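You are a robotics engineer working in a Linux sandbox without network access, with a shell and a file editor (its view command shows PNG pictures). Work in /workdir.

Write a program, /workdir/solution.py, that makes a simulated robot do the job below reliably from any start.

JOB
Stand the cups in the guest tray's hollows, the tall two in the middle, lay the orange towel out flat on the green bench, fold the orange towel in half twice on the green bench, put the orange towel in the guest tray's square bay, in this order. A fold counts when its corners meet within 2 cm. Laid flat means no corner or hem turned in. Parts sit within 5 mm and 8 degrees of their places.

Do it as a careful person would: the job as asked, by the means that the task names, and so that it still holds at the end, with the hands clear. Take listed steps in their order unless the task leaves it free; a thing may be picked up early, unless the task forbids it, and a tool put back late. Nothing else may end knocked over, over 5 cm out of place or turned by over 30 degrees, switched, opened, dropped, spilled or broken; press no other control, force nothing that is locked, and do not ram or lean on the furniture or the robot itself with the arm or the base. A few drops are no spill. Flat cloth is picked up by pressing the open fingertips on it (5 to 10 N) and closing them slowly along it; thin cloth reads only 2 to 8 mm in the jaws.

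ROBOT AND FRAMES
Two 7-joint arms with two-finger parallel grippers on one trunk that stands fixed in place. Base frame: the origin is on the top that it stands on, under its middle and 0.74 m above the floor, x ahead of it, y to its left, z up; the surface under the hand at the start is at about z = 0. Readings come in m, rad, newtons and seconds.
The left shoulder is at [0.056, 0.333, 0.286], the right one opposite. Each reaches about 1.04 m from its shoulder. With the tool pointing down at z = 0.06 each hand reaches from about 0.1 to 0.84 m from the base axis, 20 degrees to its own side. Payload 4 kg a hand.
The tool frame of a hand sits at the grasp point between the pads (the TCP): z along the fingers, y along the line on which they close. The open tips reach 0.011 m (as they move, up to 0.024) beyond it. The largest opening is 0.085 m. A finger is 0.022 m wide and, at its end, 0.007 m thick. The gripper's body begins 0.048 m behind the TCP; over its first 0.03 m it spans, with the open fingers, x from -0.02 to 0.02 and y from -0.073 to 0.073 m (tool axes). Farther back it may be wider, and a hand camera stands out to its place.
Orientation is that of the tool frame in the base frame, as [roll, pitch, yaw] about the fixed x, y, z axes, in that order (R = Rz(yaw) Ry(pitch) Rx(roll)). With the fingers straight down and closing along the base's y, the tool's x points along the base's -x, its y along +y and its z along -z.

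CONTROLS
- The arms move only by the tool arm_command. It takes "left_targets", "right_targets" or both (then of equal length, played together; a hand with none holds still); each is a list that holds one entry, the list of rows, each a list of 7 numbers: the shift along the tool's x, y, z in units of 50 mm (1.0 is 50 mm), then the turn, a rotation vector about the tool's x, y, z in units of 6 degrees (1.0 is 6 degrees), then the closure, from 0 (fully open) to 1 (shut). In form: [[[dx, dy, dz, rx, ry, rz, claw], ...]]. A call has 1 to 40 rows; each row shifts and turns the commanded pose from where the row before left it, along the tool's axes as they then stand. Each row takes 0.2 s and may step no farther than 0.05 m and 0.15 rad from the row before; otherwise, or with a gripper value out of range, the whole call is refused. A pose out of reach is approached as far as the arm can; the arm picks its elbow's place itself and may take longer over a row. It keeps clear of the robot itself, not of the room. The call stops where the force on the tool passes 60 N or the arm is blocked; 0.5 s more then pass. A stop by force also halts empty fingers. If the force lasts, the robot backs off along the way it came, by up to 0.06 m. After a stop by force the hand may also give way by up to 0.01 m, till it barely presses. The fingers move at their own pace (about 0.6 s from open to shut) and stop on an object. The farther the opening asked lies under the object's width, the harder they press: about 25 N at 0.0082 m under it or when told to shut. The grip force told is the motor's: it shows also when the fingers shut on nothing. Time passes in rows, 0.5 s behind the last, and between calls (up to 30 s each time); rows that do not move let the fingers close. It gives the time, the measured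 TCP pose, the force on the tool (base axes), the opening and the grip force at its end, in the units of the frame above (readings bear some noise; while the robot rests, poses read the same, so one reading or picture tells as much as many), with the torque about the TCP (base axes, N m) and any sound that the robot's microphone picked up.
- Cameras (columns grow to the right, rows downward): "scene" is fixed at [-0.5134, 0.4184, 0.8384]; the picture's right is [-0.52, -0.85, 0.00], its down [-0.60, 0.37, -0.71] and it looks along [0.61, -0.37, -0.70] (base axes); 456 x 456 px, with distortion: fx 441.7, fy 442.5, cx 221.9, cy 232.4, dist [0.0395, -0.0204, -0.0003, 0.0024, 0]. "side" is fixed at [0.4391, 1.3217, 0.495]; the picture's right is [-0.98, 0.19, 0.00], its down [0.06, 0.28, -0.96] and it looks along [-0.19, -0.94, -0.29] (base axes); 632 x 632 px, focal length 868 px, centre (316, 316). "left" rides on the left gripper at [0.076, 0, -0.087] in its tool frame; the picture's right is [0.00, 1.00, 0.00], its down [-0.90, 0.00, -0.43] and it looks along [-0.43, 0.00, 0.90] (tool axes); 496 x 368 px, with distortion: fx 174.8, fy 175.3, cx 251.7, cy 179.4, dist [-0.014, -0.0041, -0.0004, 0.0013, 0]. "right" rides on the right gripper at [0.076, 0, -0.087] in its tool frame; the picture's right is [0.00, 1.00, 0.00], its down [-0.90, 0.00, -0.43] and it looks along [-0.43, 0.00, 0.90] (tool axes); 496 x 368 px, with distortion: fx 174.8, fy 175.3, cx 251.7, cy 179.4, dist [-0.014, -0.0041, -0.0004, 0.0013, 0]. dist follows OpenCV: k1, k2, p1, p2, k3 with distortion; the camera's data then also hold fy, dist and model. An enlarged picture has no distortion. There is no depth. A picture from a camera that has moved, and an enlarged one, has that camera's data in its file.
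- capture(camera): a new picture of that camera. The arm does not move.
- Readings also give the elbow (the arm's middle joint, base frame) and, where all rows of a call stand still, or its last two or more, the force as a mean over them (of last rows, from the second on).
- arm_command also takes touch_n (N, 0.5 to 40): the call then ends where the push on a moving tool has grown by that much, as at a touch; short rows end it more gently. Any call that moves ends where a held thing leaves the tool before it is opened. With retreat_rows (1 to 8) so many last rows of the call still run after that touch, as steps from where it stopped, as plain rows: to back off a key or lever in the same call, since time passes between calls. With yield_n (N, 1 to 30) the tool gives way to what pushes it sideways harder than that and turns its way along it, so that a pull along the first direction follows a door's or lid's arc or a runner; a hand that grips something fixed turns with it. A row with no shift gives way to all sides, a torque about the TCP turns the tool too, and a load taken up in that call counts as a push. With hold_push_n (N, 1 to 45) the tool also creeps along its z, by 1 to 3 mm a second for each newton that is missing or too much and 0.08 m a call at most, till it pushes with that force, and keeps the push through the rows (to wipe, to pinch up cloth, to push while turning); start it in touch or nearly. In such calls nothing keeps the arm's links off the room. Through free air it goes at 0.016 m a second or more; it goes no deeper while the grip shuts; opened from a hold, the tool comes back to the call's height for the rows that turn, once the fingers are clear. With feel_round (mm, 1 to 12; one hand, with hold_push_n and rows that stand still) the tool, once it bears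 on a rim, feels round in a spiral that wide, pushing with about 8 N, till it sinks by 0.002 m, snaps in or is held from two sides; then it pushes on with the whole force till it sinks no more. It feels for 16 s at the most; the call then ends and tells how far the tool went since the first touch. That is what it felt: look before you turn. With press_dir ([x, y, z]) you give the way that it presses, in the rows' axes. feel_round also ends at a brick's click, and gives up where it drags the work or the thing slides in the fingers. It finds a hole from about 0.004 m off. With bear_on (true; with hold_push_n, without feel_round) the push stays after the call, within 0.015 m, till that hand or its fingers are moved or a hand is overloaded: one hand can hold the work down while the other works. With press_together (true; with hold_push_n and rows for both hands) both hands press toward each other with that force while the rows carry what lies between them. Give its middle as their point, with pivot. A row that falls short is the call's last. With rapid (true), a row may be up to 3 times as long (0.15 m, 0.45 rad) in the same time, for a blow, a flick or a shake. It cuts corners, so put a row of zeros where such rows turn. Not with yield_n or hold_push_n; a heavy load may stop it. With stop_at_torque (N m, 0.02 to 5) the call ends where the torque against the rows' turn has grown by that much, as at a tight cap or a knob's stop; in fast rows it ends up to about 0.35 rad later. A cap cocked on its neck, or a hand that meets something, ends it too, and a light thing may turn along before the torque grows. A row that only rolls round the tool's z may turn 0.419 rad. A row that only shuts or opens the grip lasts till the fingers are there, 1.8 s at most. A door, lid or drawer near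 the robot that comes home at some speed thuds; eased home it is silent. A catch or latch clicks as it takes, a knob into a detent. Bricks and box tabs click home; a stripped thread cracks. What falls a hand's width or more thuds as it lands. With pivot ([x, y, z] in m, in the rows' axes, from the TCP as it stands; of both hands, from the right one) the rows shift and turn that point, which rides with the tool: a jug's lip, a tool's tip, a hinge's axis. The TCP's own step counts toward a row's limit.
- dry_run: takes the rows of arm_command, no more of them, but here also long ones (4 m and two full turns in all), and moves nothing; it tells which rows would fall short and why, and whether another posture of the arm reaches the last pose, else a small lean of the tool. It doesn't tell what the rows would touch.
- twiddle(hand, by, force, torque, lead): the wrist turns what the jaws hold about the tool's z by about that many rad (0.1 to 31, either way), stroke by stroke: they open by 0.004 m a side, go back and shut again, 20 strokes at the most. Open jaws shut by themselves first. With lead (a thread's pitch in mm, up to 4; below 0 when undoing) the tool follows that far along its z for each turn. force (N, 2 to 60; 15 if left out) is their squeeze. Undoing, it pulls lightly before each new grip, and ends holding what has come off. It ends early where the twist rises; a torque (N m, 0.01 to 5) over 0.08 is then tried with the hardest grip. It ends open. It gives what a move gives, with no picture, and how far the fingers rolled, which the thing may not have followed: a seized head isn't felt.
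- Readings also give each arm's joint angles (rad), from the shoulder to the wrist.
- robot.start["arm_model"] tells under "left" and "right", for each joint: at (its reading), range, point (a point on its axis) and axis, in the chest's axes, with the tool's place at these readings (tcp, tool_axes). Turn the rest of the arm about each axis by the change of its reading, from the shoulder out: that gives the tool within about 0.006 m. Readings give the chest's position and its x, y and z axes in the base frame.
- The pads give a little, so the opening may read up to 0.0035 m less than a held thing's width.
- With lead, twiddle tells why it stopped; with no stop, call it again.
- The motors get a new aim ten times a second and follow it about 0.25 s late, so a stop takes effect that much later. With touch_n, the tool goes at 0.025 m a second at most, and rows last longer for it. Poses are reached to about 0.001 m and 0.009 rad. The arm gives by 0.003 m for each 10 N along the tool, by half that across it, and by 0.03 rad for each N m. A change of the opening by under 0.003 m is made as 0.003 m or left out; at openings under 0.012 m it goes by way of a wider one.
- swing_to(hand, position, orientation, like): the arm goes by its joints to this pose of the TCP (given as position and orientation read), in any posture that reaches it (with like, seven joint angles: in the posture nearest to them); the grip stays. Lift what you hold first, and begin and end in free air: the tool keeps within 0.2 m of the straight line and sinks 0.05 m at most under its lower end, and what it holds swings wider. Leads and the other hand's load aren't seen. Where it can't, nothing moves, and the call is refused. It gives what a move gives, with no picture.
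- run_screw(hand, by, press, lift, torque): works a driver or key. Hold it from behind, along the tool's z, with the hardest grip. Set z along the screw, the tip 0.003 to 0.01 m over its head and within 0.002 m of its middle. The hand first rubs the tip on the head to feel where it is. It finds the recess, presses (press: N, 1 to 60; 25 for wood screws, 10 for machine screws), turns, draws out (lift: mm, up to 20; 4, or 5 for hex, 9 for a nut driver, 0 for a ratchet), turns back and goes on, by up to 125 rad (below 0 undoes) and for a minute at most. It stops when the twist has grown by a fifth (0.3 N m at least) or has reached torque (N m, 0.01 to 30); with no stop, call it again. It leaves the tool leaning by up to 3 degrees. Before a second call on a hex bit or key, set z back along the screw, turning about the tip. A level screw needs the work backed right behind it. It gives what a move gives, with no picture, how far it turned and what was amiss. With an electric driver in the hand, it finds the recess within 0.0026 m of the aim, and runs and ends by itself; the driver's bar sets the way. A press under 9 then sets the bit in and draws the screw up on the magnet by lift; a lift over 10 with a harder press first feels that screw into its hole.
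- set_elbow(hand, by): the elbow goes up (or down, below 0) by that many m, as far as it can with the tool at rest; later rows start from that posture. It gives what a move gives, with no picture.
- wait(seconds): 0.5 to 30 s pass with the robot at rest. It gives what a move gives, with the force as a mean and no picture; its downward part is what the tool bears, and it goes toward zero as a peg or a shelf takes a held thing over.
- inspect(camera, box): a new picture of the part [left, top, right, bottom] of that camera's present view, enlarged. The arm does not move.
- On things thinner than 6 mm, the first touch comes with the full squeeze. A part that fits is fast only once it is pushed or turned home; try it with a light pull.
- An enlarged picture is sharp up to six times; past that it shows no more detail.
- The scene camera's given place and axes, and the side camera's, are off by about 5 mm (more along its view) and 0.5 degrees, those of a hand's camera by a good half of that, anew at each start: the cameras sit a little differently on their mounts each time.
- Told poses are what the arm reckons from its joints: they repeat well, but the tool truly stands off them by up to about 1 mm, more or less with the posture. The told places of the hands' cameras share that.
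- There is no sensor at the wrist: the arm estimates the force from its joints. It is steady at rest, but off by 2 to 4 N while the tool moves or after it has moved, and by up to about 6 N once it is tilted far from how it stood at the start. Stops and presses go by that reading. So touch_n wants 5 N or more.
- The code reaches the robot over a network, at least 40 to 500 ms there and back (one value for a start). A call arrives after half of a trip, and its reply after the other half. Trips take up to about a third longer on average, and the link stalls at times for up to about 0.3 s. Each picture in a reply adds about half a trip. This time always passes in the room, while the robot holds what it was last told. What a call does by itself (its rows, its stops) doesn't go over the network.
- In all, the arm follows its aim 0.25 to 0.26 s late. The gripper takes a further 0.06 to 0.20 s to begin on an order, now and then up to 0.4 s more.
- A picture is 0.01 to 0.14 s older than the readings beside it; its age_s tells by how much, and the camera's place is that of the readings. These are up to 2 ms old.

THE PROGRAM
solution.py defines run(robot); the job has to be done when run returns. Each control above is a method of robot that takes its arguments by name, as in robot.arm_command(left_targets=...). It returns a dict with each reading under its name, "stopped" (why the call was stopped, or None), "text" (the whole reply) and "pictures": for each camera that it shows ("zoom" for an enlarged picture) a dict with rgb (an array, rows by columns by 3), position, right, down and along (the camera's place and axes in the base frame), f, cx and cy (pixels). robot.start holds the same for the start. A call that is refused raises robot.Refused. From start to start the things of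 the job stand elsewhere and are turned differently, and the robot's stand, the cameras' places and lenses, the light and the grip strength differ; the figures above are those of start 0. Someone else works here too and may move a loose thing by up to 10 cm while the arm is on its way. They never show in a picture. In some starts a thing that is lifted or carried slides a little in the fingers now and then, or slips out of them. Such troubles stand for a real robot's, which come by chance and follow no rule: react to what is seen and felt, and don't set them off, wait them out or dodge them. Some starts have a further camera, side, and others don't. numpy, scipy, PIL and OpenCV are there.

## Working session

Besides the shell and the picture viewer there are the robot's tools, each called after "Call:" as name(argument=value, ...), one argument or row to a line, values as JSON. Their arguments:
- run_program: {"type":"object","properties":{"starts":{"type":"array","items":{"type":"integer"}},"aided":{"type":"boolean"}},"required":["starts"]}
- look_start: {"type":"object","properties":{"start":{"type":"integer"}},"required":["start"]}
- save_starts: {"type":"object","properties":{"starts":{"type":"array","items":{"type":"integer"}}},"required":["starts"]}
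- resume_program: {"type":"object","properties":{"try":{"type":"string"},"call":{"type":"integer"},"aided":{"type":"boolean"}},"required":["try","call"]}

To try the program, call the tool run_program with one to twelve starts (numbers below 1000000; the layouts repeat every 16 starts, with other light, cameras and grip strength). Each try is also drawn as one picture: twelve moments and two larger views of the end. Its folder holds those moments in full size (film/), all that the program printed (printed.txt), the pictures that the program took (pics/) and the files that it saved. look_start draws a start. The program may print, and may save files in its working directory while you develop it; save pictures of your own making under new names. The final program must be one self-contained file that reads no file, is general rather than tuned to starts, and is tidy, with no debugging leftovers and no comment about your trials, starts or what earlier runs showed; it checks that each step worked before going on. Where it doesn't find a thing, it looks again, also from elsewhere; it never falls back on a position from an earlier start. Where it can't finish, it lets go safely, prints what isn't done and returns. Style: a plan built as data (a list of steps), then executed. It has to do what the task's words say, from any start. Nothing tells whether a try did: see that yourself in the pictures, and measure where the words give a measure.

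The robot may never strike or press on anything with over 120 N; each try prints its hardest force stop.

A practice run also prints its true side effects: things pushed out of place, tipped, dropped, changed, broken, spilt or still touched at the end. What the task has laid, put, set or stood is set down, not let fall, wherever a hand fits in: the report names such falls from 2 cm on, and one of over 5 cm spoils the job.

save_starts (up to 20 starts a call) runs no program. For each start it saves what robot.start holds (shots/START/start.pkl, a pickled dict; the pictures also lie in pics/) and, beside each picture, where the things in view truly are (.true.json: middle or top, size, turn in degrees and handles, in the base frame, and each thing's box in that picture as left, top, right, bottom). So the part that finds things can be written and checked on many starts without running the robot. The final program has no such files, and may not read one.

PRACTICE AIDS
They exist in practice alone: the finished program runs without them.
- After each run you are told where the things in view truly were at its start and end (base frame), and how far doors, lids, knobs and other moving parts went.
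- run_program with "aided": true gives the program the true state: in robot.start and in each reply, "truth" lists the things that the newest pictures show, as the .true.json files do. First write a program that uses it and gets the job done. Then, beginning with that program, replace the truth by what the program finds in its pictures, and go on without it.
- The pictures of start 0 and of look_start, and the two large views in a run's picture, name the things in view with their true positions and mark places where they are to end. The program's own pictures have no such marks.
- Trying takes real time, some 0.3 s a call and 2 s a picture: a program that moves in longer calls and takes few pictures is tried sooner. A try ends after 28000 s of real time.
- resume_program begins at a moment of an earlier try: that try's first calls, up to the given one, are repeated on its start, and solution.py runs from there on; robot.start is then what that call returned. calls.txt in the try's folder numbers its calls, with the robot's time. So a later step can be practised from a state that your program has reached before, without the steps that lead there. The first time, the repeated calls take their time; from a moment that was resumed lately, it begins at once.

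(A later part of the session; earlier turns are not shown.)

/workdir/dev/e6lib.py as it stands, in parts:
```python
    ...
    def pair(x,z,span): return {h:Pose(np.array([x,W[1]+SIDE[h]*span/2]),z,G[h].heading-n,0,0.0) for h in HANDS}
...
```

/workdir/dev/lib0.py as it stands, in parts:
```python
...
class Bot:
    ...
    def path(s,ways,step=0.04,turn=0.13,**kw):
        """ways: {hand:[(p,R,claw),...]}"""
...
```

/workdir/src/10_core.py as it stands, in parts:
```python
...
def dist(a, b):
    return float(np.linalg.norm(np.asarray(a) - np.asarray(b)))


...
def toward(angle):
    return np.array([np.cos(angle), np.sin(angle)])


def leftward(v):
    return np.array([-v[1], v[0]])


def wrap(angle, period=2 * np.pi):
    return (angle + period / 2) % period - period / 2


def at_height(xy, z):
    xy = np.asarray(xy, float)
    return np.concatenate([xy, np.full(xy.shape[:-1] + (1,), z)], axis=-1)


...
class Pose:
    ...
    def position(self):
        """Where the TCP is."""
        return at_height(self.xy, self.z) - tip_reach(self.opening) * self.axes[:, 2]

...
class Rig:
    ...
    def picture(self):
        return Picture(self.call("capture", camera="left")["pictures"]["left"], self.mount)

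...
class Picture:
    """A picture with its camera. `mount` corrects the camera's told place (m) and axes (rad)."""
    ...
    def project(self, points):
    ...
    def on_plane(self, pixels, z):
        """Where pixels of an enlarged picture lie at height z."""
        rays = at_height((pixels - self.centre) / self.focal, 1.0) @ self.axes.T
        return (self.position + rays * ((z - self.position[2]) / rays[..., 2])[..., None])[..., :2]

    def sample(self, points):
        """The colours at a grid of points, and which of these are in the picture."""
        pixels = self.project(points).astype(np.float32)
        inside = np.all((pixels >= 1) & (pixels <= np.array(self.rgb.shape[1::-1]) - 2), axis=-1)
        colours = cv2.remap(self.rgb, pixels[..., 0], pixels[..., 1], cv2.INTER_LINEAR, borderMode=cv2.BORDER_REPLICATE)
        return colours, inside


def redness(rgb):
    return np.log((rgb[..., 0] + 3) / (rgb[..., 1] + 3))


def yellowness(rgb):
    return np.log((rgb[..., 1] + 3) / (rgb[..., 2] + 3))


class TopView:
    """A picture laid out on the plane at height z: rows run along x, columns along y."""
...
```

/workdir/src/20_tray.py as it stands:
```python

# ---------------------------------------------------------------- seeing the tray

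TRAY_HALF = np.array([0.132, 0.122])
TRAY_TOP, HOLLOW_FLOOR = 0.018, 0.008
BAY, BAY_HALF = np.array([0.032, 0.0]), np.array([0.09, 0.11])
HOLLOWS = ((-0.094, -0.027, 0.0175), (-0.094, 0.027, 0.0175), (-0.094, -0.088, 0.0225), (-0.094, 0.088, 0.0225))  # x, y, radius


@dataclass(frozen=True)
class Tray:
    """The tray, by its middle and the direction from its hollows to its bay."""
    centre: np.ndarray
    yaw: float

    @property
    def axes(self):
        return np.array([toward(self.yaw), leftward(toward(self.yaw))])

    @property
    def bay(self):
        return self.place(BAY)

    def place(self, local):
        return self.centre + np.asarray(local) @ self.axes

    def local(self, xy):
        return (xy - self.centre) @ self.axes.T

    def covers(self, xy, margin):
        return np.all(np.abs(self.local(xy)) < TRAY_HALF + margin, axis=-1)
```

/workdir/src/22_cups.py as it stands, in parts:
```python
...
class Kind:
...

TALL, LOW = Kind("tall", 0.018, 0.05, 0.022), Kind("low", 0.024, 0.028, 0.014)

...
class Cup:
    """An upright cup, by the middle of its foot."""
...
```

View /workdir/tmp/m.png

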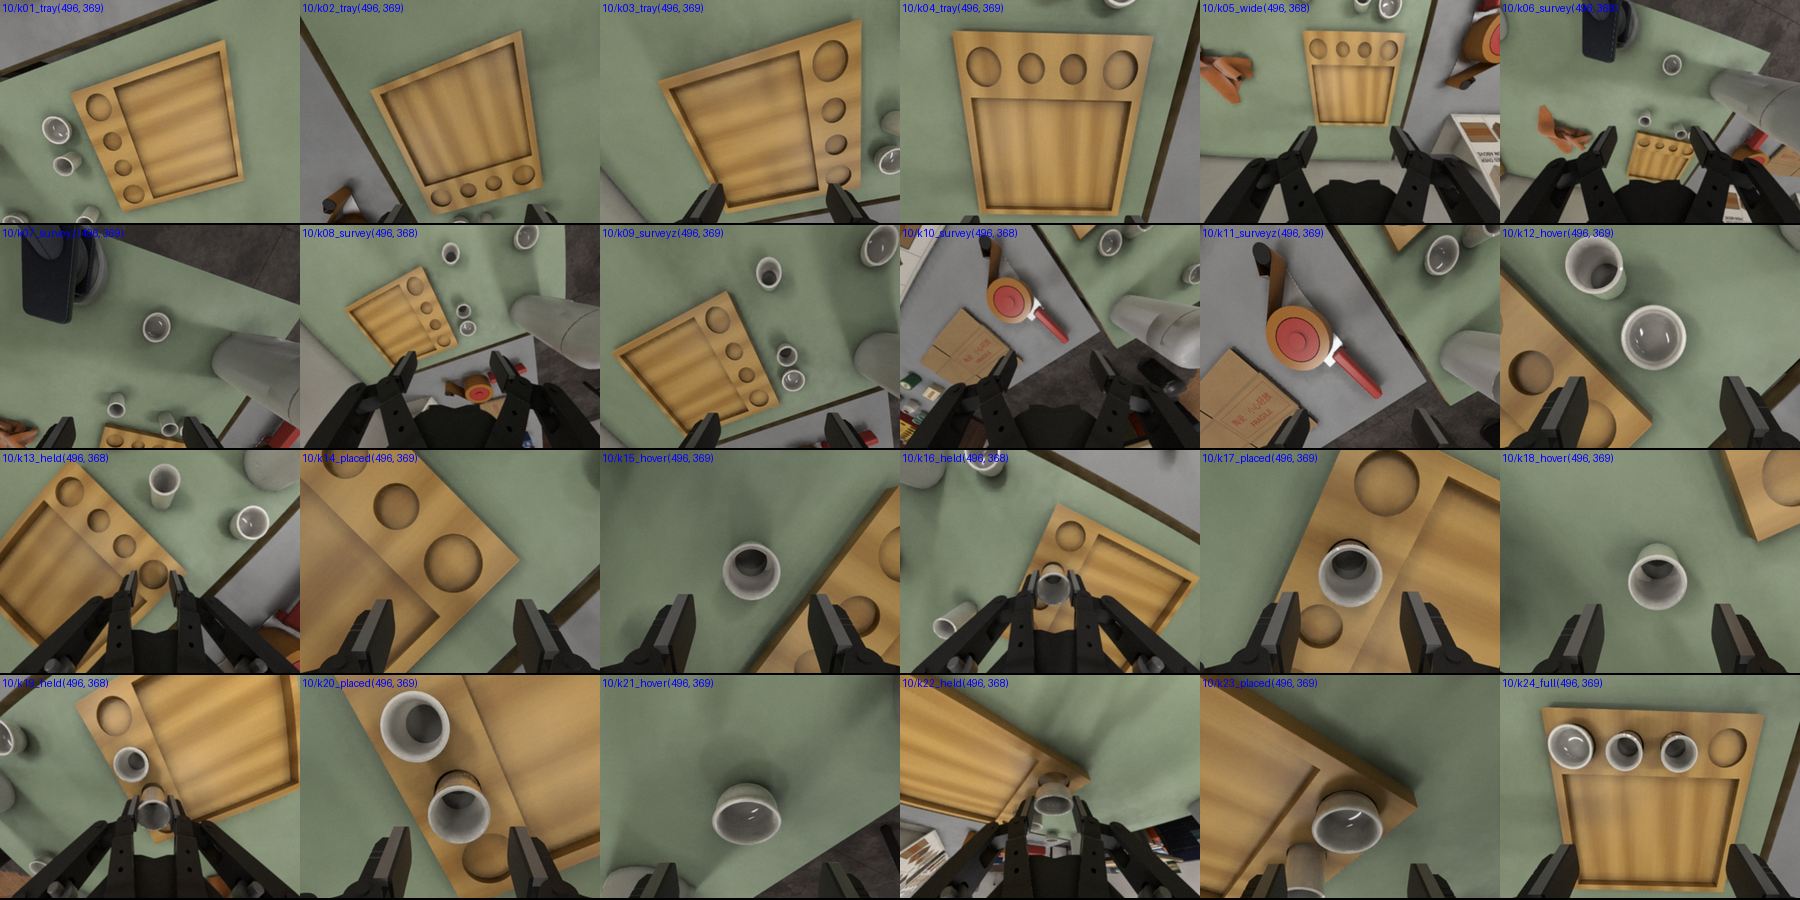

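```bash
cd /workdir; cat > tmp/ld.py <<'P'
import sys,time,pickle,glob; sys.path[:0]=['/workdir/tmp','/workdir/dev']
for f in ('10_core','20_tray','22_cups','24_cupmove'): exec(open(f'/workdir/src/{f}.py').read())
KS=[0,1,2,3,4,6,8,9,10,11,13,15]
def load(k,tag,run='024'): return [pickle.load(open(f,'rb')) for f in sorted(glob.glob(f'/workdir/runs/{run}_start{k}/k*_{tag}.pkl'))]
def true_tray(k): return Tray(np.array({6:[.37,.23],9:[.37,.38],11:[.42,.28]}.get(k%16,[.42,.23])),0.)
def true_cups(d): return [Cup(TALL if t['name'][0]=='t' else LOW,np.array(t['centre'][:2]),t['foot_top_z'][0]) for t in d['truth'] if 'cup' in t['name']]
P
cat > tmp/col.py <<'P'
exec(open('/workdir/tmp/ld.py').read())
import json
for k in range(16):
    s=pickle.load(open(f'/workdir/shots/{k}/start.pkl','rb')); P=Picture(s['pictures']['left']); T=true_tray(k); v=TopView(P,T.centre,0.5,0.012,0.003)
    m=T.covers(v.grid,-0.01)&v.seen&(v.rgb.sum(-1)>150); q=lambda f,m:np.round(np.percentile(f[m],[3,50,97]),2)
    o=v.seen&(v.red>0.42)&(v.grid[...,1]<0.05)&(v.yellow>0.1)
    print(k,np.round(v.bench),'tray r',q(v.red,m),'y',q(v.yellow,m),'towel',(q(v.red,o),q(v.yellow,o)) if o.sum()>30 else '')
for k in KS:
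    d=load(k,'hover')[1]; c=min(true_cups(d),key=lambda c:dist(c.xy,d['pose']['xy'])); v=TopView(Picture(d),c.xy,0.06,c.top,0.0005); r=np.linalg.norm(v.grid-c.xy,axis=-1); m=r<c.kind.radius-0.004
    print(k,np.round(v.bench),np.round([redness(v.bench),yellowness(v.bench)],2),'cup',np.round(np.median(v.rgb[m],0)),q(v.red,m),q(v.yellow,m))
P
python3 tmp/col.py
```

```text
0 [140. 156. 134.] tray r [0.3  0.32 0.38] y [0.21 0.27 0.36] towel (array([0.44, 0.57, 0.67]), array([0.11, 0.29, 0.4 ]))
1 [118. 125.  99.] tray r [0.3  0.33 0.38] y [0.21 0.28 0.36] towel (array([0.45, 0.6 , 0.68]), array([0.16, 0.32, 0.45]))
2 [135. 146. 119.] tray r [0.3  0.32 0.38] y [0.21 0.26 0.37] towel (array([0.45, 0.59, 0.65]), array([0.14, 0.27, 0.41]))
3 [133. 150. 125.] tray r [0.29 0.31 0.41] y [0.2  0.31 0.46] towel 
4 [115. 121.  98.] tray r [0.3  0.34 0.39] y [0.22 0.29 0.39] towel (array([0.45, 0.58, 0.63]), array([0.12, 0.29, 0.43]))
5 [150. 168. 139.] tray r [0.28 0.31 0.37] y [0.21 0.27 0.39] towel (array([0.44, 0.56, 0.69]), array([0.13, 0.28, 0.46]))
6 [131. 149. 125.] tray r [0.29 0.32 0.38] y [0.18 0.29 0.38] towel (array([0.46, 0.56, 0.66]), array([0.12, 0.26, 0.41]))
7 [138. 151. 129.] tray r [0.29 0.31 0.36] y [0.2  0.29 0.38] towel (array([0.43, 0.57, 0.61]), array([0.14, 0.33, 0.41]))
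8 [144. 156. 133.] tray r [0.29 0.31 0.37] y [0.22 0.29 0.37] towel (array([0.45, 0.58, 0.66]), array([0.13, 0.32, 0.44]))
9 [134. 151. 133.] tray r [0.29 0.32 0.39] y [0.18 0.28 0.41] towel (array([0.44, 0.54, 0.74]), array([0.1 , 0.17, 0.46]))
10 [128. 138. 112.] tray r [0.28 0.31 0.36] y [0.19 0.26 0.33] towel (array([0.45, 0.56, 0.62]), array([0.11, 0.28, 0.41]))
11 [124. 136. 112.] tray r [0.29 0.31 0.38] y [0.19 0.24 0.35] towel (array([0.43, 0.56, 0.61]), array([0.19, 0.3 , 0.37]))
12 [136. 147. 126.] tray r [0.29 0.31 0.37] y [0.23 0.28 0.38] towel (array([0.45, 0.56, 0.72]), array([0.12, 0.27, 0.5 ]))
13 [159. 169. 142.] tray r [0.27 0.3  0.35] y [0.17 0.28 0.38] towel (array([0.43, 0.53, 0.71]), array([0.11, 0.25, 0.47]))
14 [140. 142. 113.] tray r [0.27 0.3  0.37] y [0.17 0.26 0.36] towel (array([0.45, 0.55, 0.77]), array([0.12, 0.25, 0.49]))
15 [134. 146. 122.] tray r [0.3  0.33 0.39] y [0.22 0.31 0.4 ] towel 
0 [121. 136. 118.] [-0.11  0.14] cup [94. 92. 87.] [0.13 0.14 0.16] [-0.12 -0.09 -0.07]
1 [115. 121.  99.] [-0.05  0.2 ] cup [61. 56. 50.] [0.11 0.13 0.15] [-0.13 -0.09  0.06]
2 [131. 140. 117.] [-0.07  0.18] cup [71. 68. 61.] [0.09 0.12 0.15] [-0.12 -0.09 -0.05]
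3 [123. 140. 118.] [-0.13  0.17] cup [95. 95. 91.] [0.1  0.12 0.14] [-0.14 -0.12 -0.09]
4 [106. 111.  91.] [-0.04  0.19] cup [65. 59. 52.] [0.11 0.12 0.15] [-0.12 -0.09  0.  ]
6 [108. 124. 105.] [-0.13  0.16] cup [104. 106.  98.] [0.07 0.12 0.14] [-0.13 -0.1  -0.04]
8 [143. 156. 133.] [-0.09  0.16] cup [137. 134. 130.] [0.1  0.11 0.12] [-0.15 -0.13 -0.12]
9 [121. 137. 124.] [-0.12  0.1 ] cup [101. 101. 101.] [0.1  0.12 0.13] [-0.13 -0.1  -0.08]
10 [104. 114.  93.] [-0.09  0.19] cup [83. 79. 73.] [0.11 0.13 0.15] [-0.15 -0.12 -0.07]
11 [111. 122. 103.] [-0.09  0.16] cup [78. 74. 68.] [0.08 0.13 0.16] [-0.11 -0.08 -0.03]
13 [142. 151. 127.] [-0.06  0.17] cup [75. 70. 65.] [0.11 0.12 0.15] [-0.11 -0.09 -0.05]
15 [117. 129. 108.] [-0.09  0.17] cup [116. 113. 109.] [0.11 0.12 0.13] [-0.15 -0.14 -0.12]
```

```bash
cd /workdir; python3 - <<'P'
s=open('src/20_tray.py').read()
s=s.replace("TRAY_TOP, HOLLOW_FLOOR = 0.018, 0.008","TRAY_TOP, HOLLOW_FLOOR = 0.018, 0.01")
s+='''

def spot_tray(picture, centre):
    """The wooden rectangle of the tray's size on the green bench, roughly; or None."""
    view = TopView(picture, centre, 0.48, TRAY_TOP, 0.004)
    wood = view.seen & (view.red > 0.2) & (view.red < 0.46) & (view.yellow > 0.1)
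    offsets, best = view.cell * (np.stack(np.indices((101, 101)), axis=-1) - 50), (0.55, None)
    for yaw in np.radians(range(0, 180, 3)):
        covers = Tray(np.zeros(2), yaw).covers
        rim, round_it = covers(offsets, 0) & ~covers(offsets, -0.016), covers(offsets, 0.02) & ~covers(offsets, 0.004)
        score = cv2.filter2D(np.float32(wood), -1, np.float32(rim / rim.sum() - round_it / round_it.sum()), borderType=cv2.BORDER_CONSTANT)
        if score.max() > best[0]:
            best = score.max(), Tray(view.grid.reshape(-1, 2)[score.argmax()], yaw)
    return best[1]


def tray_border(picture, tray, search):
    """Where wood meets bench near the tray's sides in an enlarged picture, as rows of column, row, height and side."""
    rows, out = [], np.arange(-search - 0.004, search + 0.004, 0.0004)
    for side, (outward, half) in enumerate(zip(TRAY_SIDES, np.tile(TRAY_HALF, 2))):
        z = 0.0 if tray.local(picture.position[:2]) @ outward > half else TRAY_TOP
        along = np.linspace(-0.108, 0.108, 37)[:, None, None] * leftward(outward)
        points = at_height(tray.place(along + (half + out)[:, None] * outward), z)
        rgb, seen = picture.sample(points)
        red, yellow = (ndimage.gaussian_filter1d(tint(rgb), 2) for tint in (redness, yellowness))
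        fall = np.maximum(-np.gradient(red + yellow, axis=1), 1e-6)
        for i, k in enumerate(10 + fall[:, 10:-10].argmax(axis=1)):
            if seen[i, [k - 9, k + 9]].all() and red[i, k - 9] - red[i, k + 9] > 0.25 and yellow[i, k - 9] - yellow[i, k + 9] > 0.1:
                point = np.average(points[i, k - 6:k + 7], axis=0, weights=fall[i, k - 6:k + 7] ** 2)
                rows.append((*picture.project(point), z, side))
    return np.reshape(rows, (-1, 4))


def border_errors(picture, tray, border):
    sides = border[:, 3].astype(int)
    local = tray.local(picture.on_plane(border[:, :2], border[:, 2]))
    return np.sum(local * TRAY_SIDES[sides], axis=1) - TRAY_HALF[sides % 2]


def fit_tray(shots, tray, mount, calibrate=False):
    """The tray, and with `calibrate` also the camera's mount, that best fit its border in these enlarged pictures.
    The tray is None where the pictures do not show it there."""
    leeway = np.array([0.01, 0.01, 0.1, 0.0005] + [0.003 * calibrate] * 3 + [0.005 * calibrate] * 3)

    def changed(steps):
        by = steps * leeway
        return Tray(tray.centre + by[:2], tray.yaw + by[2]), by[3], mount + by[4:]

    def errors(steps):
        moved, swell, mounted = changed(steps)
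        return np.concatenate([border_errors(Picture(shot, mounted), moved, border) - swell for shot, border in zip(shots, borders)])

    steps = np.zeros(10)
    for search in (0.014, 0.005, 0.003):
        moved, _, mounted = changed(steps)
        borders = [tray_border(Picture(shot, mounted), moved, search) for shot in shots]
        across = np.bincount(np.vstack(borders)[:, 3].astype(int) % 2, minlength=2)
        if across.min() < 10:
            return None, mount
        steps = least_squares(lambda s: np.append(np.arcsinh(errors(s) / 0.0006) / 2, s), steps).x
    good = all(len(border) > 20 for border in borders) and np.mean(np.abs(errors(steps)) < 0.0012) > 0.85
    note('FIT', np.std(errors(steps)), steps[3] * leeway[3], [len(b) for b in borders], good)  # DEV
    return changed(steps)[::2] if good else (None, mount)


def hollows_show(picture, tray):
    """How clearly the rims of the hollows show at their places."""
    ring = toward(np.linspace(0, 2 * np.pi, 40, endpoint=False)).T
    rims = [np.vstack([[x, y] + (radius + out) * ring for x, y, radius in HOLLOWS]) for out in (0.003, -0.003)]
    outside, inside = np.log(picture.sample(at_height(tray.place(rims), TRAY_TOP))[0][..., 0] + 3)
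    return np.mean(np.clip(np.abs(outside - inside), 0, 0.15))


def find_tray(picture, rough, mount):
    """The tray in an enlarged picture, from its rough place; or None."""
    fits = [fit_tray([picture.data], Tray(rough.centre, rough.yaw + turn), mount)[0] for turn in (0, np.pi / 2)]
    trays = [Tray(tray.centre, wrap(tray.yaw + turn)) for tray in fits if tray for turn in (0, np.pi)]
    return max(trays, key=lambda tray: hollows_show(picture, tray), default=None)
'''
s=s.replace("TRAY_TOP, HOLLOW_FLOOR =","TRAY_SIDES = np.array([[1.0, 0], [0, 1], [-1, 0], [0, -1]])\nTRAY_TOP, HOLLOW_FLOOR =")
open('src/20_tray.py','w').write(s)
P
cat >> tmp/ld.py <<'P'
def note(*a):
    if VERB: print('   ',*[np.round(x,4).tolist() if isinstance(x,np.ndarray) else round(x,5) if isinstance(x,float) else x for x in a])
VERB=False
P
cat > tmp/cal.py <<'P'
exec(open('/workdir/tmp/ld.py').read())
for k in range(16):
    s=pickle.load(open(f'/workdir/shots/{k}/start.pkl','rb')); t=spot_tray(Picture(s['pictures']['left']),np.array([.4,.2])); print(k,t and (np.round(t.centre-true_tray(k).centre,3).tolist(),round(np.degrees(t.yaw))),end='; ')
print(); M={}
for k in KS:
    D=load(k,'tray'); t0=time.time(); rough=spot_tray(Picture(load(k,'wide')[0]),np.array([.4,.2])); t1=time.time()
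    t=find_tray(Picture(D[3]),rough,np.zeros(6)); sh=[round(hollows_show(Picture(D[3]),Tray(t.centre,t.yaw+a*np.pi/2)),3) for a in range(4)]
    VERB=True; T,m=fit_tray(D,t,np.zeros(6),True); VERB=False; M[k]=m
    print(k,'single',np.round(1000*(t.centre-true_tray(k).centre),1),sh,'cal',np.round(1000*(T.centre-true_tray(k).centre),1),round(np.degrees(T.yaw),2),np.round(1000*m,1),round(t1-t0,1),round(time.time()-t1,1))
    o=[]
    for d in load(k,'full')+load(k,'surveyz')[1:2]+load(k,'placed'):
        t=fit_tray([d],T,m)[0]; o.append(t and np.round(1000*(t.place([-.094,0])-true_tray(k).place([-.094,0])),1).tolist())
    print('     ',o)
pickle.dump(M,open('/workdir/tmp/mounts.pkl','wb'))
P
OMP_NUM_THREADS=1 python3 tmp/cal.py
```

```text
0 ([0.004, -0.002], 0); 1 ([0.0, -0.002], 0); 2 ([0.0, -0.002], 0); 3 ([0.0, 0.002], 0); 4 ([-0.004, -0.002], 0); 5 ([0.0, -0.002], 0); 6 ([-0.006, 0.002], 0); 7 ([0.0, -0.006], 0); 8 ([-0.004, -0.002], 0); 9 ([0.002, 0.004], 0); 10 ([-0.004, 0.002], 0); 11 ([0.0, -0.004], 0); 12 ([-0.004, -0.002], 0); 13 ([0.0, -0.002], 0); 14 ([-0.008, 0.002], 0); 15 ([-0.004, -0.002], 0); 
    FIT 0.00021 0.00042 [148, 144, 132, 148] True
0 single [3.2 0. ] [np.float32(0.149), np.float32(0.076), np.float32(0.07), np.float32(0.082)] cal [0.2 0.5] 0.16 [ 0.1 -0.5 -4.   4.2  1.   0.6] 0.2 0.2
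      [[0.3, 0.5], [0.4, 0.3], [0.5, 1.2], None, None, [-0.4, 1.4]]
    FIT 0.00024 0.00048 [148, 143, 132, 148] True
1 single [ 1.6 -0. ] [np.float32(0.15), np.float32(0.076), np.float32(0.07), np.float32(0.081)] cal [ 0.6 -0.1] -0.01 [ 0.1 -2.1  0.5 -2.7 -0.1 -0.3] 0.2 0.2
      [[0.6, -0.1], [0.8, -0.9], [0.2, -0.7], None, None, [0.2, 0.2]]
    FIT 0.0002 0.00058 [148, 145, 132, 148] True
2 single [-0.1  0.1] [np.float32(0.15), np.float32(0.074), np.float32(0.067), np.float32(0.077)] cal [ 0.4 -0. ] -0.0 [ 0.3  0.2  3.3  1.1 -1.2 -0.6] 0.2 0.2
      [None, [1.1, -0.7], None, None, [-0.0, -0.6], None]
    FIT 0.0002 0.00039 [148, 145, 130, 148] True
3 single [-0.9  1.7] [np.float32(0.15), np.float32(0.079), np.float32(0.071), np.float32(0.082)] cal [-0.6  1.1] -0.04 [-0.3 -0.   0.2 -1.  -0.9 -0.6] 0.2 0.2
      [None, [-0.1, 0.6], [-0.1, 1.4], None, [0.4, 1.0], None]
    FIT 0.0003 0.00076 [148, 136, 131, 148] True
4 single [-3.8 -0.7] [np.float32(0.15), np.float32(0.076), np.float32(0.07), np.float32(0.084)] cal [-0.2  0.2] -0.33 [ 1.3  1.9 -0.7 -4.9 -1.8 -1.2] 0.2 0.2
      [[-0.2, 0.4], [0.3, -0.7], None, None, [-0.6, 1.0], None]
    FIT 0.00022 0.00029 [148, 147, 131, 148] True
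6 single [-3.7  3.5] [np.float32(0.147), np.float32(0.078), np.float32(0.071), np.float32(0.08)] cal [-0.8  0. ] -0.14 [-3.3  2.7 -4.1 -2.7 -1.1  0.3] 0.2 0.3
      [[-0.9, 0.3], [-1.0, -0.4], None, None, [0.2, 0.1], None]
    FIT 0.00018 0.00021 [148, 142, 130, 148] True
8 single [-2.1 -0.7] [np.float32(0.148), np.float32(0.076), np.float32(0.068), np.float32(0.081)] cal [-0.3  0.1] 0.03 [ 0.2  1.2 -3.1 -3.5  1.5  0.7] 0.2 0.2
      [[-0.3, 0.1], [0.1, 0.9], [0.5, 0.3], None, None]
    FIT 0.00022 0.00025 [148, 148, 132, 148] True
9 single [2.1 3.7] [np.float32(0.15), np.float32(0.076), np.float32(0.072), np.float32(0.082)] cal [ 0.3 -0.3] -0.12 [-1.7 -2.6 -2.4  0.6 -3.3 -1. ] 0.2 0.2
      [[-0.2, -0.5], [0.1, 1.4], None, [1.2, 0.3], [-0.2, 0.8], None]
    FIT 0.00028 0.00041 [148, 145, 131, 148] True
10 single [-1.7  2. ] [np.float32(0.149), np.float32(0.075), np.float32(0.073), np.float32(0.081)] cal [-1.   0.9] 0.15 [-0.3  0.8 -2.3 -0.7 -2.1 -1.2] 0.2 0.2
      [[-0.8, 1.1], [-0.7, 0.6], [-0.5, 1.4], None, None, [-1.7, 0.7]]
    FIT 0.00027 0.00028 [148, 147, 136, 148] True
11 single [ 0.4 -1.3] [np.float32(0.15), np.float32(0.076), np.float32(0.069), np.float32(0.082)] cal [1.  0.8] -0.01 [ 2.2 -0.3  3.1 -1.5 -1.1 -1.1] 0.2 0.2
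      [[1.0, 0.6], [1.4, 0.1], [1.3, 0.8], None, None, [0.5, 1.5]]
    FIT 0.00025 0.00049 [148, 119, 127, 148] True
13 single [ 0.1 -1.1] [np.float32(0.149), np.float32(0.077), np.float32(0.069), np.float32(0.082)] cal [ 0.5 -0.1] 0.27 [ 0.1  2.1 -3.3  2.9  2.6  1.1] 0.2 0.2
      [[0.6, -0.3], [0.9, -0.6], [0.9, -0.0], None, [-0.3, -0.5], None]
    FIT 0.00024 0.00053 [148, 143, 132, 148] True
15 single [-8.1 -0.9] [np.float32(0.15), np.float32(0.077), np.float32(0.071), np.float32(0.082)] cal [-0.8  0. ] 0.63 [ 1.2  4.2  3.5 -5.8 -1.3 -1. ] 0.2 0.2
      [[-0.6, -0.3], [-0.6, 0.5], [-0.6, -0.1], [0.3, 0.8], None, None]
```

```bash
cd /workdir; cat > tmp/cal.py <<'P'
exec(open('/workdir/tmp/ld.py').read())
M={}
for k in KS:
    D=load(k,'tray')+load(k,'surveyz')[1:2]; t=true_tray(k)
    VERB=k in(2,3,15); T,m=fit_tray(D,t,np.zeros(6),True); M[k]=m
    print(k,'cal',np.round(1000*(T.centre-true_tray(k).centre),1),round(np.degrees(T.yaw),2),np.round(1000*m,1),end=' ')
    for d in load(k,'full'):
        t=fit_tray([d],T,m)[0]; print(t and np.round(1000*(t.place([[-.094,-.088],[-.094,.088]])-true_tray(k).place([[-.094,-.088],[-.094,.088]])),1).tolist())
pickle.dump(M,open('/workdir/tmp/mounts.pkl','wb'))
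tiles=[]
for k in (2,3,15):
    d=load(k,'full')[0]; P=Picture(d,M[k]); b=tray_border(P,true_tray(k),0.005); im=np.ascontiguousarray(d['rgb'][...,::-1]); e=border_errors(P,true_tray(k),b)
    for r,x in zip(b,e): cv2.circle(im,(int(r[0]),int(r[1])),2,(255,0,0) if abs(x)<0.002 else (0,0,255),-1)
    tiles.append(im[:360,:490])
cv2.imwrite('/workdir/tmp/m.png',np.hstack(tiles))
P
OMP_NUM_THREADS=1 python3 tmp/cal.py
```

```text
0 cal [0.2 0.5] 0.1 [ 0.8 -0.8 -3.5  3.7 -0.9  0.9] [[0.3, 0.5], [-0.0, 0.5]]
1 cal [ 0.5 -0.1] 0.21 [ 0.9 -2.5  1.2 -3.5 -1.3 -4.8] [[0.7, -0.1], [0.0, -0.1]]
    FIT 0.00025 0.00017 [148, 145, 132, 148, 135] True
2 cal [ 0.4 -0.1] 0.18 [ 0.2  0.   4.2  1.1  0.  -3.6] None
    FIT 0.00026 1e-05 [148, 144, 131, 148, 133] True
3 cal [-0.6  1.1] 0.11 [ 0.2 -0.3  1.  -1.3 -1.4 -3.6] None
4 cal [-0.1  0.2] 0.13 [ 1.   1.8  0.2 -4.7  1.  -8.9] [[-0.2, 0.2], [-0.7, 0.2]]
6 cal [-0.8  0. ] 0.17 [-4.   2.8 -4.3 -2.7  2.  -4.2] [[-0.6, 0.1], [-1.1, 0.1]]
8 cal [-0.4  0.1] -0.01 [ 0.9  0.9 -2.8 -4.  -0.4  0.7] 9 cal [ 0.3 -0.3] -0.44 [-1.7 -2.6 -1.4  1.2 -4.7  4.5] [[-1.1, -0.4], [0.3, -0.4]]
10 cal [-1.   0.9] 0.13 [ 0.4  0.7 -1.6 -0.6 -3.8 -1.6] [[-0.9, 1.1], [-1.1, 1.1]]
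11 cal [1.  0.8] 0.26 [ 2.2 -0.2  3.4 -0.9  0.2 -5.5] [[1.3, 0.5], [0.5, 0.5]]
13 cal [ 0.5 -0.1] 0.28 [ 0.3  1.9 -2.7  2.7  2.2  0.9] [[0.9, -0.3], [-0.1, -0.3]]
    FIT 0.00029 0.0003 [148, 144, 132, 148, 132] True
15 cal [-0.9  0.1] 0.09 [ 2.8  4.1  3.9 -5.9 -7.6  6.5]     FIT 0.00021 0.00016 [117] True
[[-0.7, 0.1], [-0.9, 0.1]]
```

View /workdir/tmp/m.png

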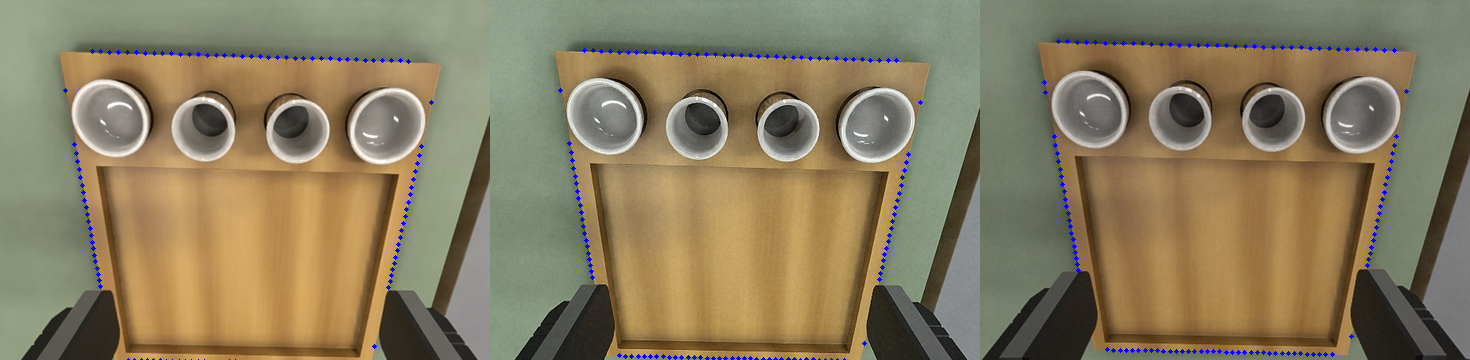

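```bash
cd /workdir; python3 - <<'P'
s=open('src/20_tray.py').read()
old=s[s.index("        fall = np.maximum(-np.gradient"):s.index("    return np.reshape(rows, (-1, 4))")]
new='''        fall = np.maximum(-np.gradient(red + yellow, axis=1), 1e-6)
        likely = (red[:, :-18] - red[:, 18:] > 0.24) & (yellow[:, :-18] - yellow[:, 18:] > 0.1) & seen[:, :-18] & seen[:, 18:]
        for i in np.flatnonzero(likely.sum(axis=1) > 4):
            k = 9 + np.argmax(fall[i, 9:-9] * likely[i])
            point = np.average(points[i, k - 6:k + 7], axis=0, weights=fall[i, k - 6:k + 7] ** 2)
            rows.append((*picture.project(point), z, side))
'''
s=s.replace(old,new); open('src/20_tray.py','w').write(s)
s=open('src/22_cups.py').read()
s=s.replace('Kind("low", 0.024, 0.028, 0.014)','Kind("low", 0.024, 0.028, 0.013)')
s+='''

def rim_scores(view, radius):
    """For each cell of a top view, how well a white cup's rim of this radius fits round it (1 at best)."""
    rgb = cv2.GaussianBlur(view.rgb, (0, 0), 0.0005 / view.cell)
    light = np.log(rgb.sum(axis=-1) + 10)
    white = np.clip((view.red - view.yellow) / 0.2, 0, 1) * (view.red < 0.24) * (rgb.mean(axis=-1) > 0.3 * view.bench.mean())
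    white = np.float32(white * view.seen)

    def beside(field, offset):
        move = np.float32([[1, 0, offset[1] / view.cell], [0, 1, offset[0] / view.cell]])
        return cv2.warpAffine(field, move, field.shape[::-1], flags=cv2.INTER_LINEAR | cv2.WARP_INVERSE_MAP)

    ways, score = toward(np.linspace(0, 2 * np.pi, 24, endpoint=False)).T, 0.0
    for way in ways:
        rim, inside, outside = (radius - 0.0014) * way, (radius - 0.0055) * way, (radius + 0.0022) * way
        rim_light, rim_white = beside(light, rim), beside(white, rim)
        ridge = np.tanh((rim_light - beside(light, inside)) / 0.15)
        edge = np.tanh((rim_light - beside(light, outside)) / 0.25 + rim_white - beside(white, outside))
        score += rim_white * (ridge * beside(white, inside) + edge) / 2
    return score / len(ways)


def see_cups(picture, centre, half, z=0.0, kinds=(TALL, LOW), least=0.42):
    """The cups that stand at height z in this part of a picture, each with its score, the clearest first."""
    found = []
    for kind in kinds:
        view = TopView(picture, centre, half + 0.03, z + kind.height)
        score = rim_scores(view, kind.radius)
        for cell in np.argwhere((score > least) & (score == ndimage.maximum_filter(score, 31))):
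            near = np.maximum(score[cell[0] - 3:cell[0] + 4, cell[1] - 3:cell[1] + 4] - 0.7 * score[tuple(cell)], 0)
            if near.shape == (7, 7):
                found.append((float(score[tuple(cell)]), Cup(kind, view.place(cell - 3 + ndimage.center_of_mass(near)), z)))
    found.sort(key=lambda pair: -pair[0])
    return [(score, cup) for k, (score, cup) in enumerate(found) if all(dist(cup.xy, other.xy) > 0.03 for _, other in found[:k])]
'''
open('src/22_cups.py','w').write(s)
P
cat > tmp/cups.py <<'P'
exec(open('/workdir/tmp/ld.py').read())
M=pickle.load(open('/workdir/tmp/mounts.pkl','rb'))
def rep(found,T):
    o=[]
    for s,c in found:
        t=min(T,key=lambda t:dist(t.xy,c.xy)); e=1000*dist(t.xy,c.xy)
        o.append(f"{c.kind.name[0]}{s*100:.0f}:{e:.1f}" if e<12 and t.kind is c.kind else f"[{c.kind.name[0]}{s*100:.0f}@{c.xy[0]:.2f},{c.xy[1]:.2f} e{e:.0f}]")
    return ' '.join(o)
for k in KS:
    T=true_cups(load(k,'tray')[0])+[c for d in load(k,'survey') for c in true_cups(d)]; t0=time.time()
    print(k,'wide',*[rep(see_cups(Picture(d,M[k]),np.array([.15,.22]),0.3,least=0.3),T)+' |' for d in load(k,'survey')[:2]],'zoom',*[rep(see_cups(Picture(d,M[k]),np.array([.15,.22]),0.3,least=0.3),T)+' |' for d in load(k,'surveyz')],round(time.time()-t0))
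    o=[]
    for tag,z in(('hover',0),('placed',0.01)):
      o.append(tag)
      for d in load(k,tag):
        c=min(true_cups(d),key=lambda c:dist(c.xy,d['pose']['xy']-0.06*np.tan(d['pose']['lean'])*toward(d['pose']['heading']))); o.append(rep(see_cups(Picture(d,M[k]),c.xy,0.01,z,least=0.3),true_cups(d))+' |')
    for d in load(k,'full'): o.append('full '+rep(see_cups(Picture(d,M[k]),true_tray(k).centre,0.14,0.01,least=0.3),true_cups(d))+str(fit_tray([d],true_tray(k),M[k])[0] is not None))
    print('    ',*o)
P
OMP_NUM_THREADS=1 python3 tmp/cups.py
```

```text
0 wide l91:1.1 t90:1.0 l84:1.8 t80:0.6 | l93:1.0 t85:1.4 t75:1.1 l64:0.5 | zoom l98:1.0 l98:0.9 t94:0.5 t83:0.5 [t35@-0.01,0.03 e148] | l98:0.5 t90:0.6 l78:1.0 [t34@0.14,0.46 e232] | l58:1.7 | 2
     hover l92:1.3 | t95:1.8 | t86:0.7 | l99:0.9 | placed l93:1.7 | t99:1.8 | t95:1.1 | l99:1.2 | full t100:1.2 l99:0.9 l99:1.8 t98:1.5True
1 wide l98:1.3 l98:2.1 t91:1.0 t89:0.5 | l97:2.0 l72:2.3 t55:1.7 | zoom l99:1.4 l98:0.7 t96:0.6 t94:1.0 [t35@-0.01,0.03 e141] | l99:1.9 l82:2.0 t69:1.5 [t35@0.14,0.45 e206] [t30@0.07,0.41 e176] | l45:3.1 | 2
     hover l91:1.3 | t87:0.4 | t87:0.6 | l97:2.6 | placed l94:0.6 | t90:0.6 | t77:0.9 | l96:1.8 | full t100:0.2 l99:1.4 l99:0.8 t94:0.1True
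2 wide l93:1.9 t87:1.1 t83:1.3 l67:2.6 [t32@-0.01,0.03 e176] | l96:1.0 l92:1.3 t89:1.7 t88:0.8 | zoom l98:1.4 t95:1.0 t86:0.4 l76:2.1 [t34@-0.01,0.03 e175] | l99:0.8 l98:0.5 t92:0.8 t91:1.1 | l99:2.0 | 2
     hover l98:1.4 | t90:1.0 | l97:0.5 | t94:0.6 [l40@0.09,0.20 e30] | placed l96:2.2 | t90:0.6 | l99:0.3 | t94:0.3 [l45@0.32,0.23 e24] | full t100:0.3 l99:0.9 t99:0.7 l99:0.4True
3 wide l93:0.9 l91:2.4 t91:1.3 t83:1.5 [t32@-0.01,0.03 e99] | l94:1.0 t92:0.1 t33:1.8 [t30@0.46,0.53 e381] | zoom l96:1.5 t96:1.4 l95:0.9 t95:0.5 [t35@-0.01,0.03 e102] | t98:0.6 l97:0.6 t47:1.8 | l99:1.1 [l33@-0.15,0.42 e329] | 2
     hover l98:1.2 | t93:1.1 | l95:1.5 | t86:1.4 | placed l98:2.1 | t98:1.8 | l96:1.2 | t68:1.7 | full t100:1.3 l99:1.6 l99:1.6 t97:1.8True
4 wide l95:0.7 t81:1.7 l77:3.1 t42:3.0 | t89:1.4 l85:1.8 [t33@0.46,0.53 e362] | zoom l97:0.4 l96:2.4 t94:1.1 t52:1.7 [t30@-0.01,0.03 e96] | l94:1.3 t92:0.8 | l97:1.4 t95:0.7 | 2
     hover t96:1.2 | t83:1.6 | l97:1.8 | l97:1.1 | placed t74:0.7 [l56@0.30,0.27 e29] | t91:1.5 | l98:2.0 | l98:1.2 | full l99:1.2 l99:1.7 t98:0.8 t96:1.2True
6 wide l96:0.6 l95:1.8 t94:1.9 t89:2.6 [t32@-0.01,0.03 e125] | l96:1.4 t94:0.0 t80:1.2 [l33@0.46,0.53 e405] | zoom l100:1.2 l98:0.9 t97:1.9 t92:1.5 [t35@-0.01,0.03 e126] | l99:1.0 t97:0.3 t94:0.8 |  | 2
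     hover l96:1.0 | t95:0.8 | l99:1.0 | t95:0.8 | placed l98:0.7 | t99:0.4 | l99:0.1 | t96:0.7 | full t100:0.8 l100:1.5 l99:1.2 t97:0.7True
8 wide l91:1.9 t84:1.4 l79:1.8 t75:1.1 [t32@-0.01,0.03 e161] | l88:0.7 t78:0.3 [t41@0.15,0.10 e15] [t31@0.46,0.53 e377] | zoom l95:2.1 t92:1.7 l91:1.4 t82:0.9 [t34@-0.01,0.03 e163] | l95:0.2 t83:0.5 l49:1.1 | l98:2.1 | 2
     hover t86:1.4 | l97:1.3 | t96:0.5 | l96:1.4 | placed t84:2.1 | l98:1.4 | t100:0.1 | l97:0.8 |
9 wide l93:2.6 l84:3.2 t82:1.5 t35:1.7 [t34@-0.01,0.03 e230] | l94:1.3 t91:2.0 l81:2.7 | zoom l98:2.1 l97:3.0 t89:1.6 [t38@-0.01,0.03 e230] | l99:1.0 l94:2.0 t91:2.1 | l99:2.3 l98:1.4 t49:1.4 | 2
     hover t95:0.1 | l96:2.9 | l96:1.0 | t88:1.0 | placed t99:0.7 | l98:2.8 | l96:1.1 | t99:1.3 | full t100:1.1 t99:0.5 l99:1.3 l98:0.8True
10 wide l98:0.7 t85:2.0 t84:1.8 [t35@-0.01,0.03 e132] | t94:0.9 t94:0.8 l88:1.9 l70:1.0 [t33@0.46,0.53 e318] | zoom l98:0.6 t97:1.0 t96:1.4 [t32@-0.01,0.03 e131] [t30@0.15,0.45 e169] | t99:0.8 l98:1.7 t97:1.3 l89:1.2 | l99:1.7 | 2
     hover l94:1.8 | t93:0.7 | t94:0.6 | l98:1.3 | placed  | t97:0.5 | t97:0.4 | l96:1.4 | full t99:0.9 l99:2.4 t97:1.5True
11 wide l87:1.9 t86:0.3 t76:1.7 l62:1.3 [t33@-0.01,0.03 e221] | l95:1.4 t94:2.3 t87:2.6 l83:1.9 | zoom l96:1.4 t93:1.3 t90:1.1 l71:0.8 [t34@0.16,0.49 e141] [t34@-0.01,0.03 e218] | l99:1.0 t98:2.0 l96:1.3 t89:2.0 | l99:2.9 l86:3.1 | 2
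     hover l94:2.0 | t98:2.3 | t92:1.6 | l96:2.6 | placed l93:2.3 | t99:1.2 | t99:1.0 | l96:1.5 | full t100:1.2 l99:0.3 l99:2.4 t99:1.1True
13 wide t81:0.6 l76:1.2 t74:0.9 l42:3.5 | l85:2.0 t84:2.4 l75:1.8 | zoom l93:0.7 t93:0.2 t91:1.5 l59:2.4 [t34@-0.01,0.03 e156] [t32@-0.01,-0.03 e196] | l96:1.7 l94:1.6 t90:1.9 [t30@0.19,0.40 e133] | l77:1.7 [t36@0.17,0.25 e26] | 2
     hover l94:0.5 | t86:0.4 | l93:3.0 | t87:1.2 | placed l98:1.2 | t95:0.2 | l96:2.2 | t92:0.9 [t35@0.35,0.18 e33] | full t100:0.5 l99:0.1 l99:1.1 t99:0.3True
15 wide t86:1.8 t85:2.7 l85:2.3 [t34@0.23,0.28 e26] [t32@-0.01,0.03 e100] | l93:1.5 l89:1.0 t61:1.6 [t33@0.46,0.53 e320] | zoom l98:1.9 t91:2.1 t84:1.4 [t37@0.23,0.28 e25] [t35@-0.01,0.03 e99] | l99:1.4 l98:0.8 t80:1.9 | l99:1.2 l80:1.5 | 2
     hover l93:1.7 | l98:1.6 | t88:0.7 | t88:0.5 | placed l97:1.1 | l98:1.6 | t97:0.3 | t96:0.0 | full t100:0.7 l99:1.5 l99:1.5 t97:1.3True
```

```bash
cd /workdir; cat > tmp/cups2.py <<'P'
exec(open('/workdir/tmp/ld.py').read())
M=pickle.load(open('/workdir/tmp/mounts.pkl','rb')); tiles=[]
for k,tag,i in ((9,'hover',1),(13,'hover',2),(11,'hover',3),(1,'hover',3),(11,'hover',1),(0,'hover',1),(4,'placed',0),(3,'placed',3),(9,'placed',1),(0,'hover',2)):
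    d=load(k,tag)[i]; c=min(true_cups(d),key=lambda c:dist(c.xy,d['pose']['xy']-0.06*np.tan(d['pose']['lean'])*toward(d['pose']['heading']))); P=Picture(d,M[k])
    f=see_cups(P,c.xy,0.01,c.z)[0][1]; v=TopView(P,c.xy,0.036,c.top,0.0002); im=np.ascontiguousarray(np.clip(v.rgb*1.3,0,255).astype(np.uint8)[...,::-1])
    for q,col in ((c,(0,0,255)),(f,(255,0,0))): cv2.circle(im,tuple(int(round(x)) for x in ((q.xy-v.origin)/v.cell)[::-1]),int(q.kind.radius/v.cell),col,1)
    tiles.append(im)
cv2.imwrite('/workdir/tmp/m.png',np.vstack([np.hstack(tiles[:5]),np.hstack(tiles[5:])]))
P
OMP_NUM_THREADS=1 python3 tmp/cups2.py
```

```text
(no output)
```

View /workdir/tmp/m.png

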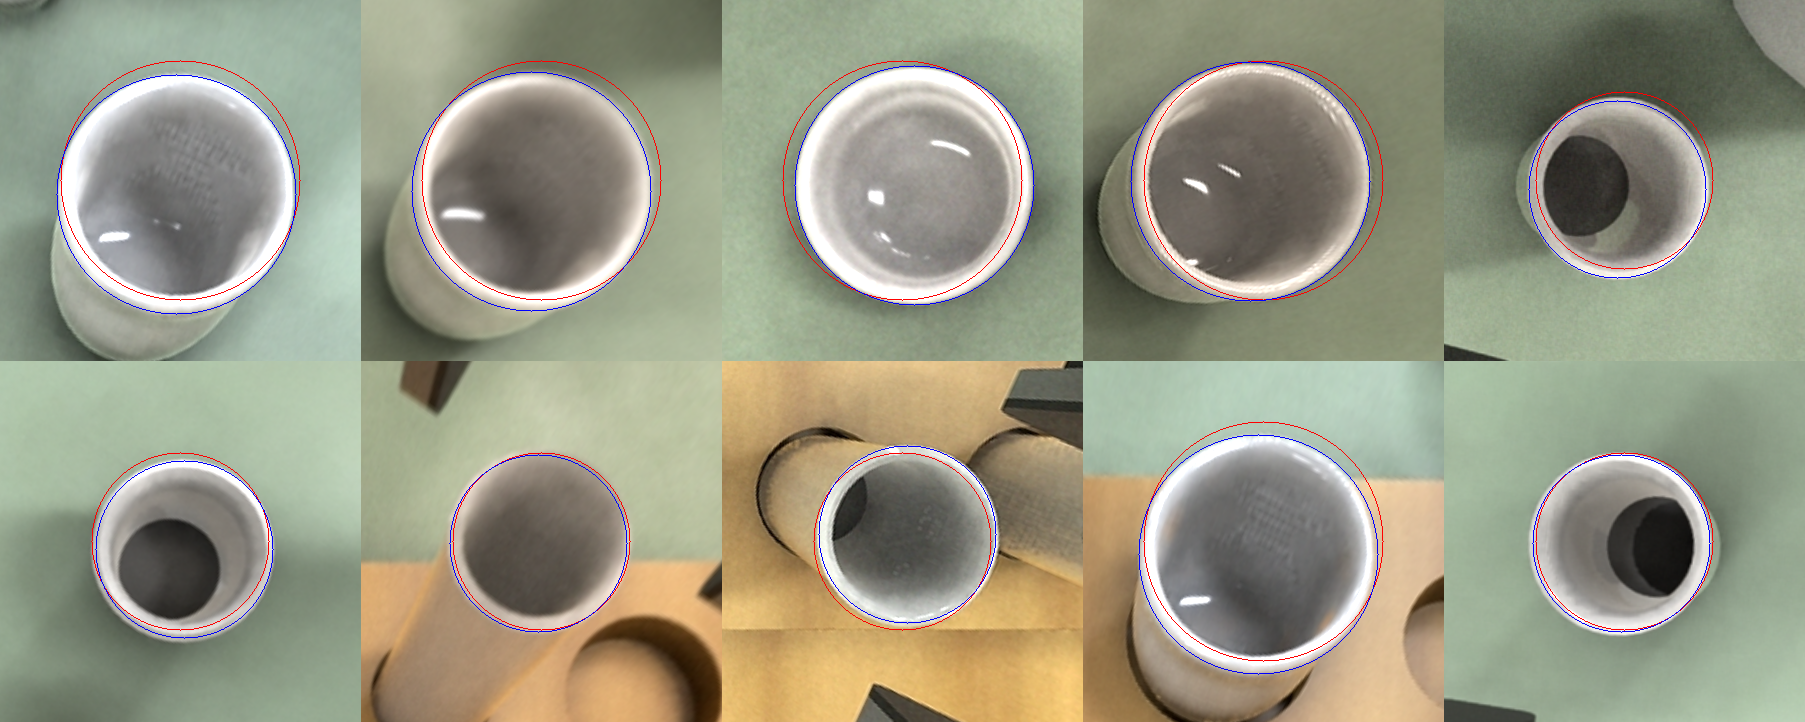

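```bash
cd /workdir; cat > tmp/cups3.py <<'P'
exec(open('/workdir/tmp/ld.py').read())
M=pickle.load(open('/workdir/tmp/mounts.pkl','rb')); R={'tall':[],'low':[]}
for k in KS:
  for tag in('hover','placed'):
    for d in load(k,tag):
      c=min(true_cups(d),key=lambda c:dist(c.xy,d['pose']['xy']-0.06*np.tan(d['pose']['lean'])*toward(d['pose']['heading']))); P=Picture(d,M[k])
      f=see_cups(P,c.xy,0.01,c.z,[c.kind])
      if not f: continue
      t=[t for t in d['truth'] if 'cup' in t['name'] and dist(t['centre'][:2],c.xy)<1e-6][0]
      ray=(c.xy-P.position[:2])/(P.position[2]-c.top); R[c.kind.name].append((f[0][1].xy-c.xy,ray,d['pose']['heading'],np.radians(t['yaw']),k))
for n,L in R.items():
    A=[];b=[]
    for e,ray,h,yaw,k in L:
        for i in(0,1): A.append([ray[i],toward(h)[i],leftward(toward(h))[i],toward(yaw)[i],leftward(toward(yaw))[i]]); b.append(e[i])
    A,b=np.array(A),1000*np.array(b); x=np.linalg.lstsq(A,b,rcond=None)[0]; r=(b-A@x).reshape(-1,2); H=np.array([toward(l[2]) for l in L])
    print(n,'ray,head,left,yaw,yawleft',np.round(x,2),'rms',b.std().round(2),r.std().round(2),'along',np.sum(r*H,1).std().round(2),np.abs(np.sum(r*H,1)).max().round(2))
P
OMP_NUM_THREADS=1 python3 tmp/cups3.py
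```

```text
tall ray,head,left,yaw,yawleft [-0.64  0.28  0.59  0.08 -0.04] rms 0.74 0.6 along 0.5 1.37
low ray,head,left,yaw,yawleft [-2.06  0.42  0.74  0.14  0.11] rms 1.08 0.63 along 0.66 1.79
```

```bash
cd /workdir; ls start0 start0/pics; python3 - <<'P'
from PIL import Image
W=Image.new('RGB',(1500,750))
for i,c in enumerate(('side','left')):
    im=Image.open(f'/workdir/start0/pics/000_{c}.png').convert('RGB'); im=im.resize((750,750*im.size[1]//im.size[0]),Image.LANCZOS); W.paste(im,(750*i,0))
W.save('/workdir/tmp/m.png')
P
```

```text
start0:
pics

start0/pics:
000_left.json
000_left.png
000_right.json
000_right.png
000_scene.json
000_scene.png
000_side.json
000_side.png
```

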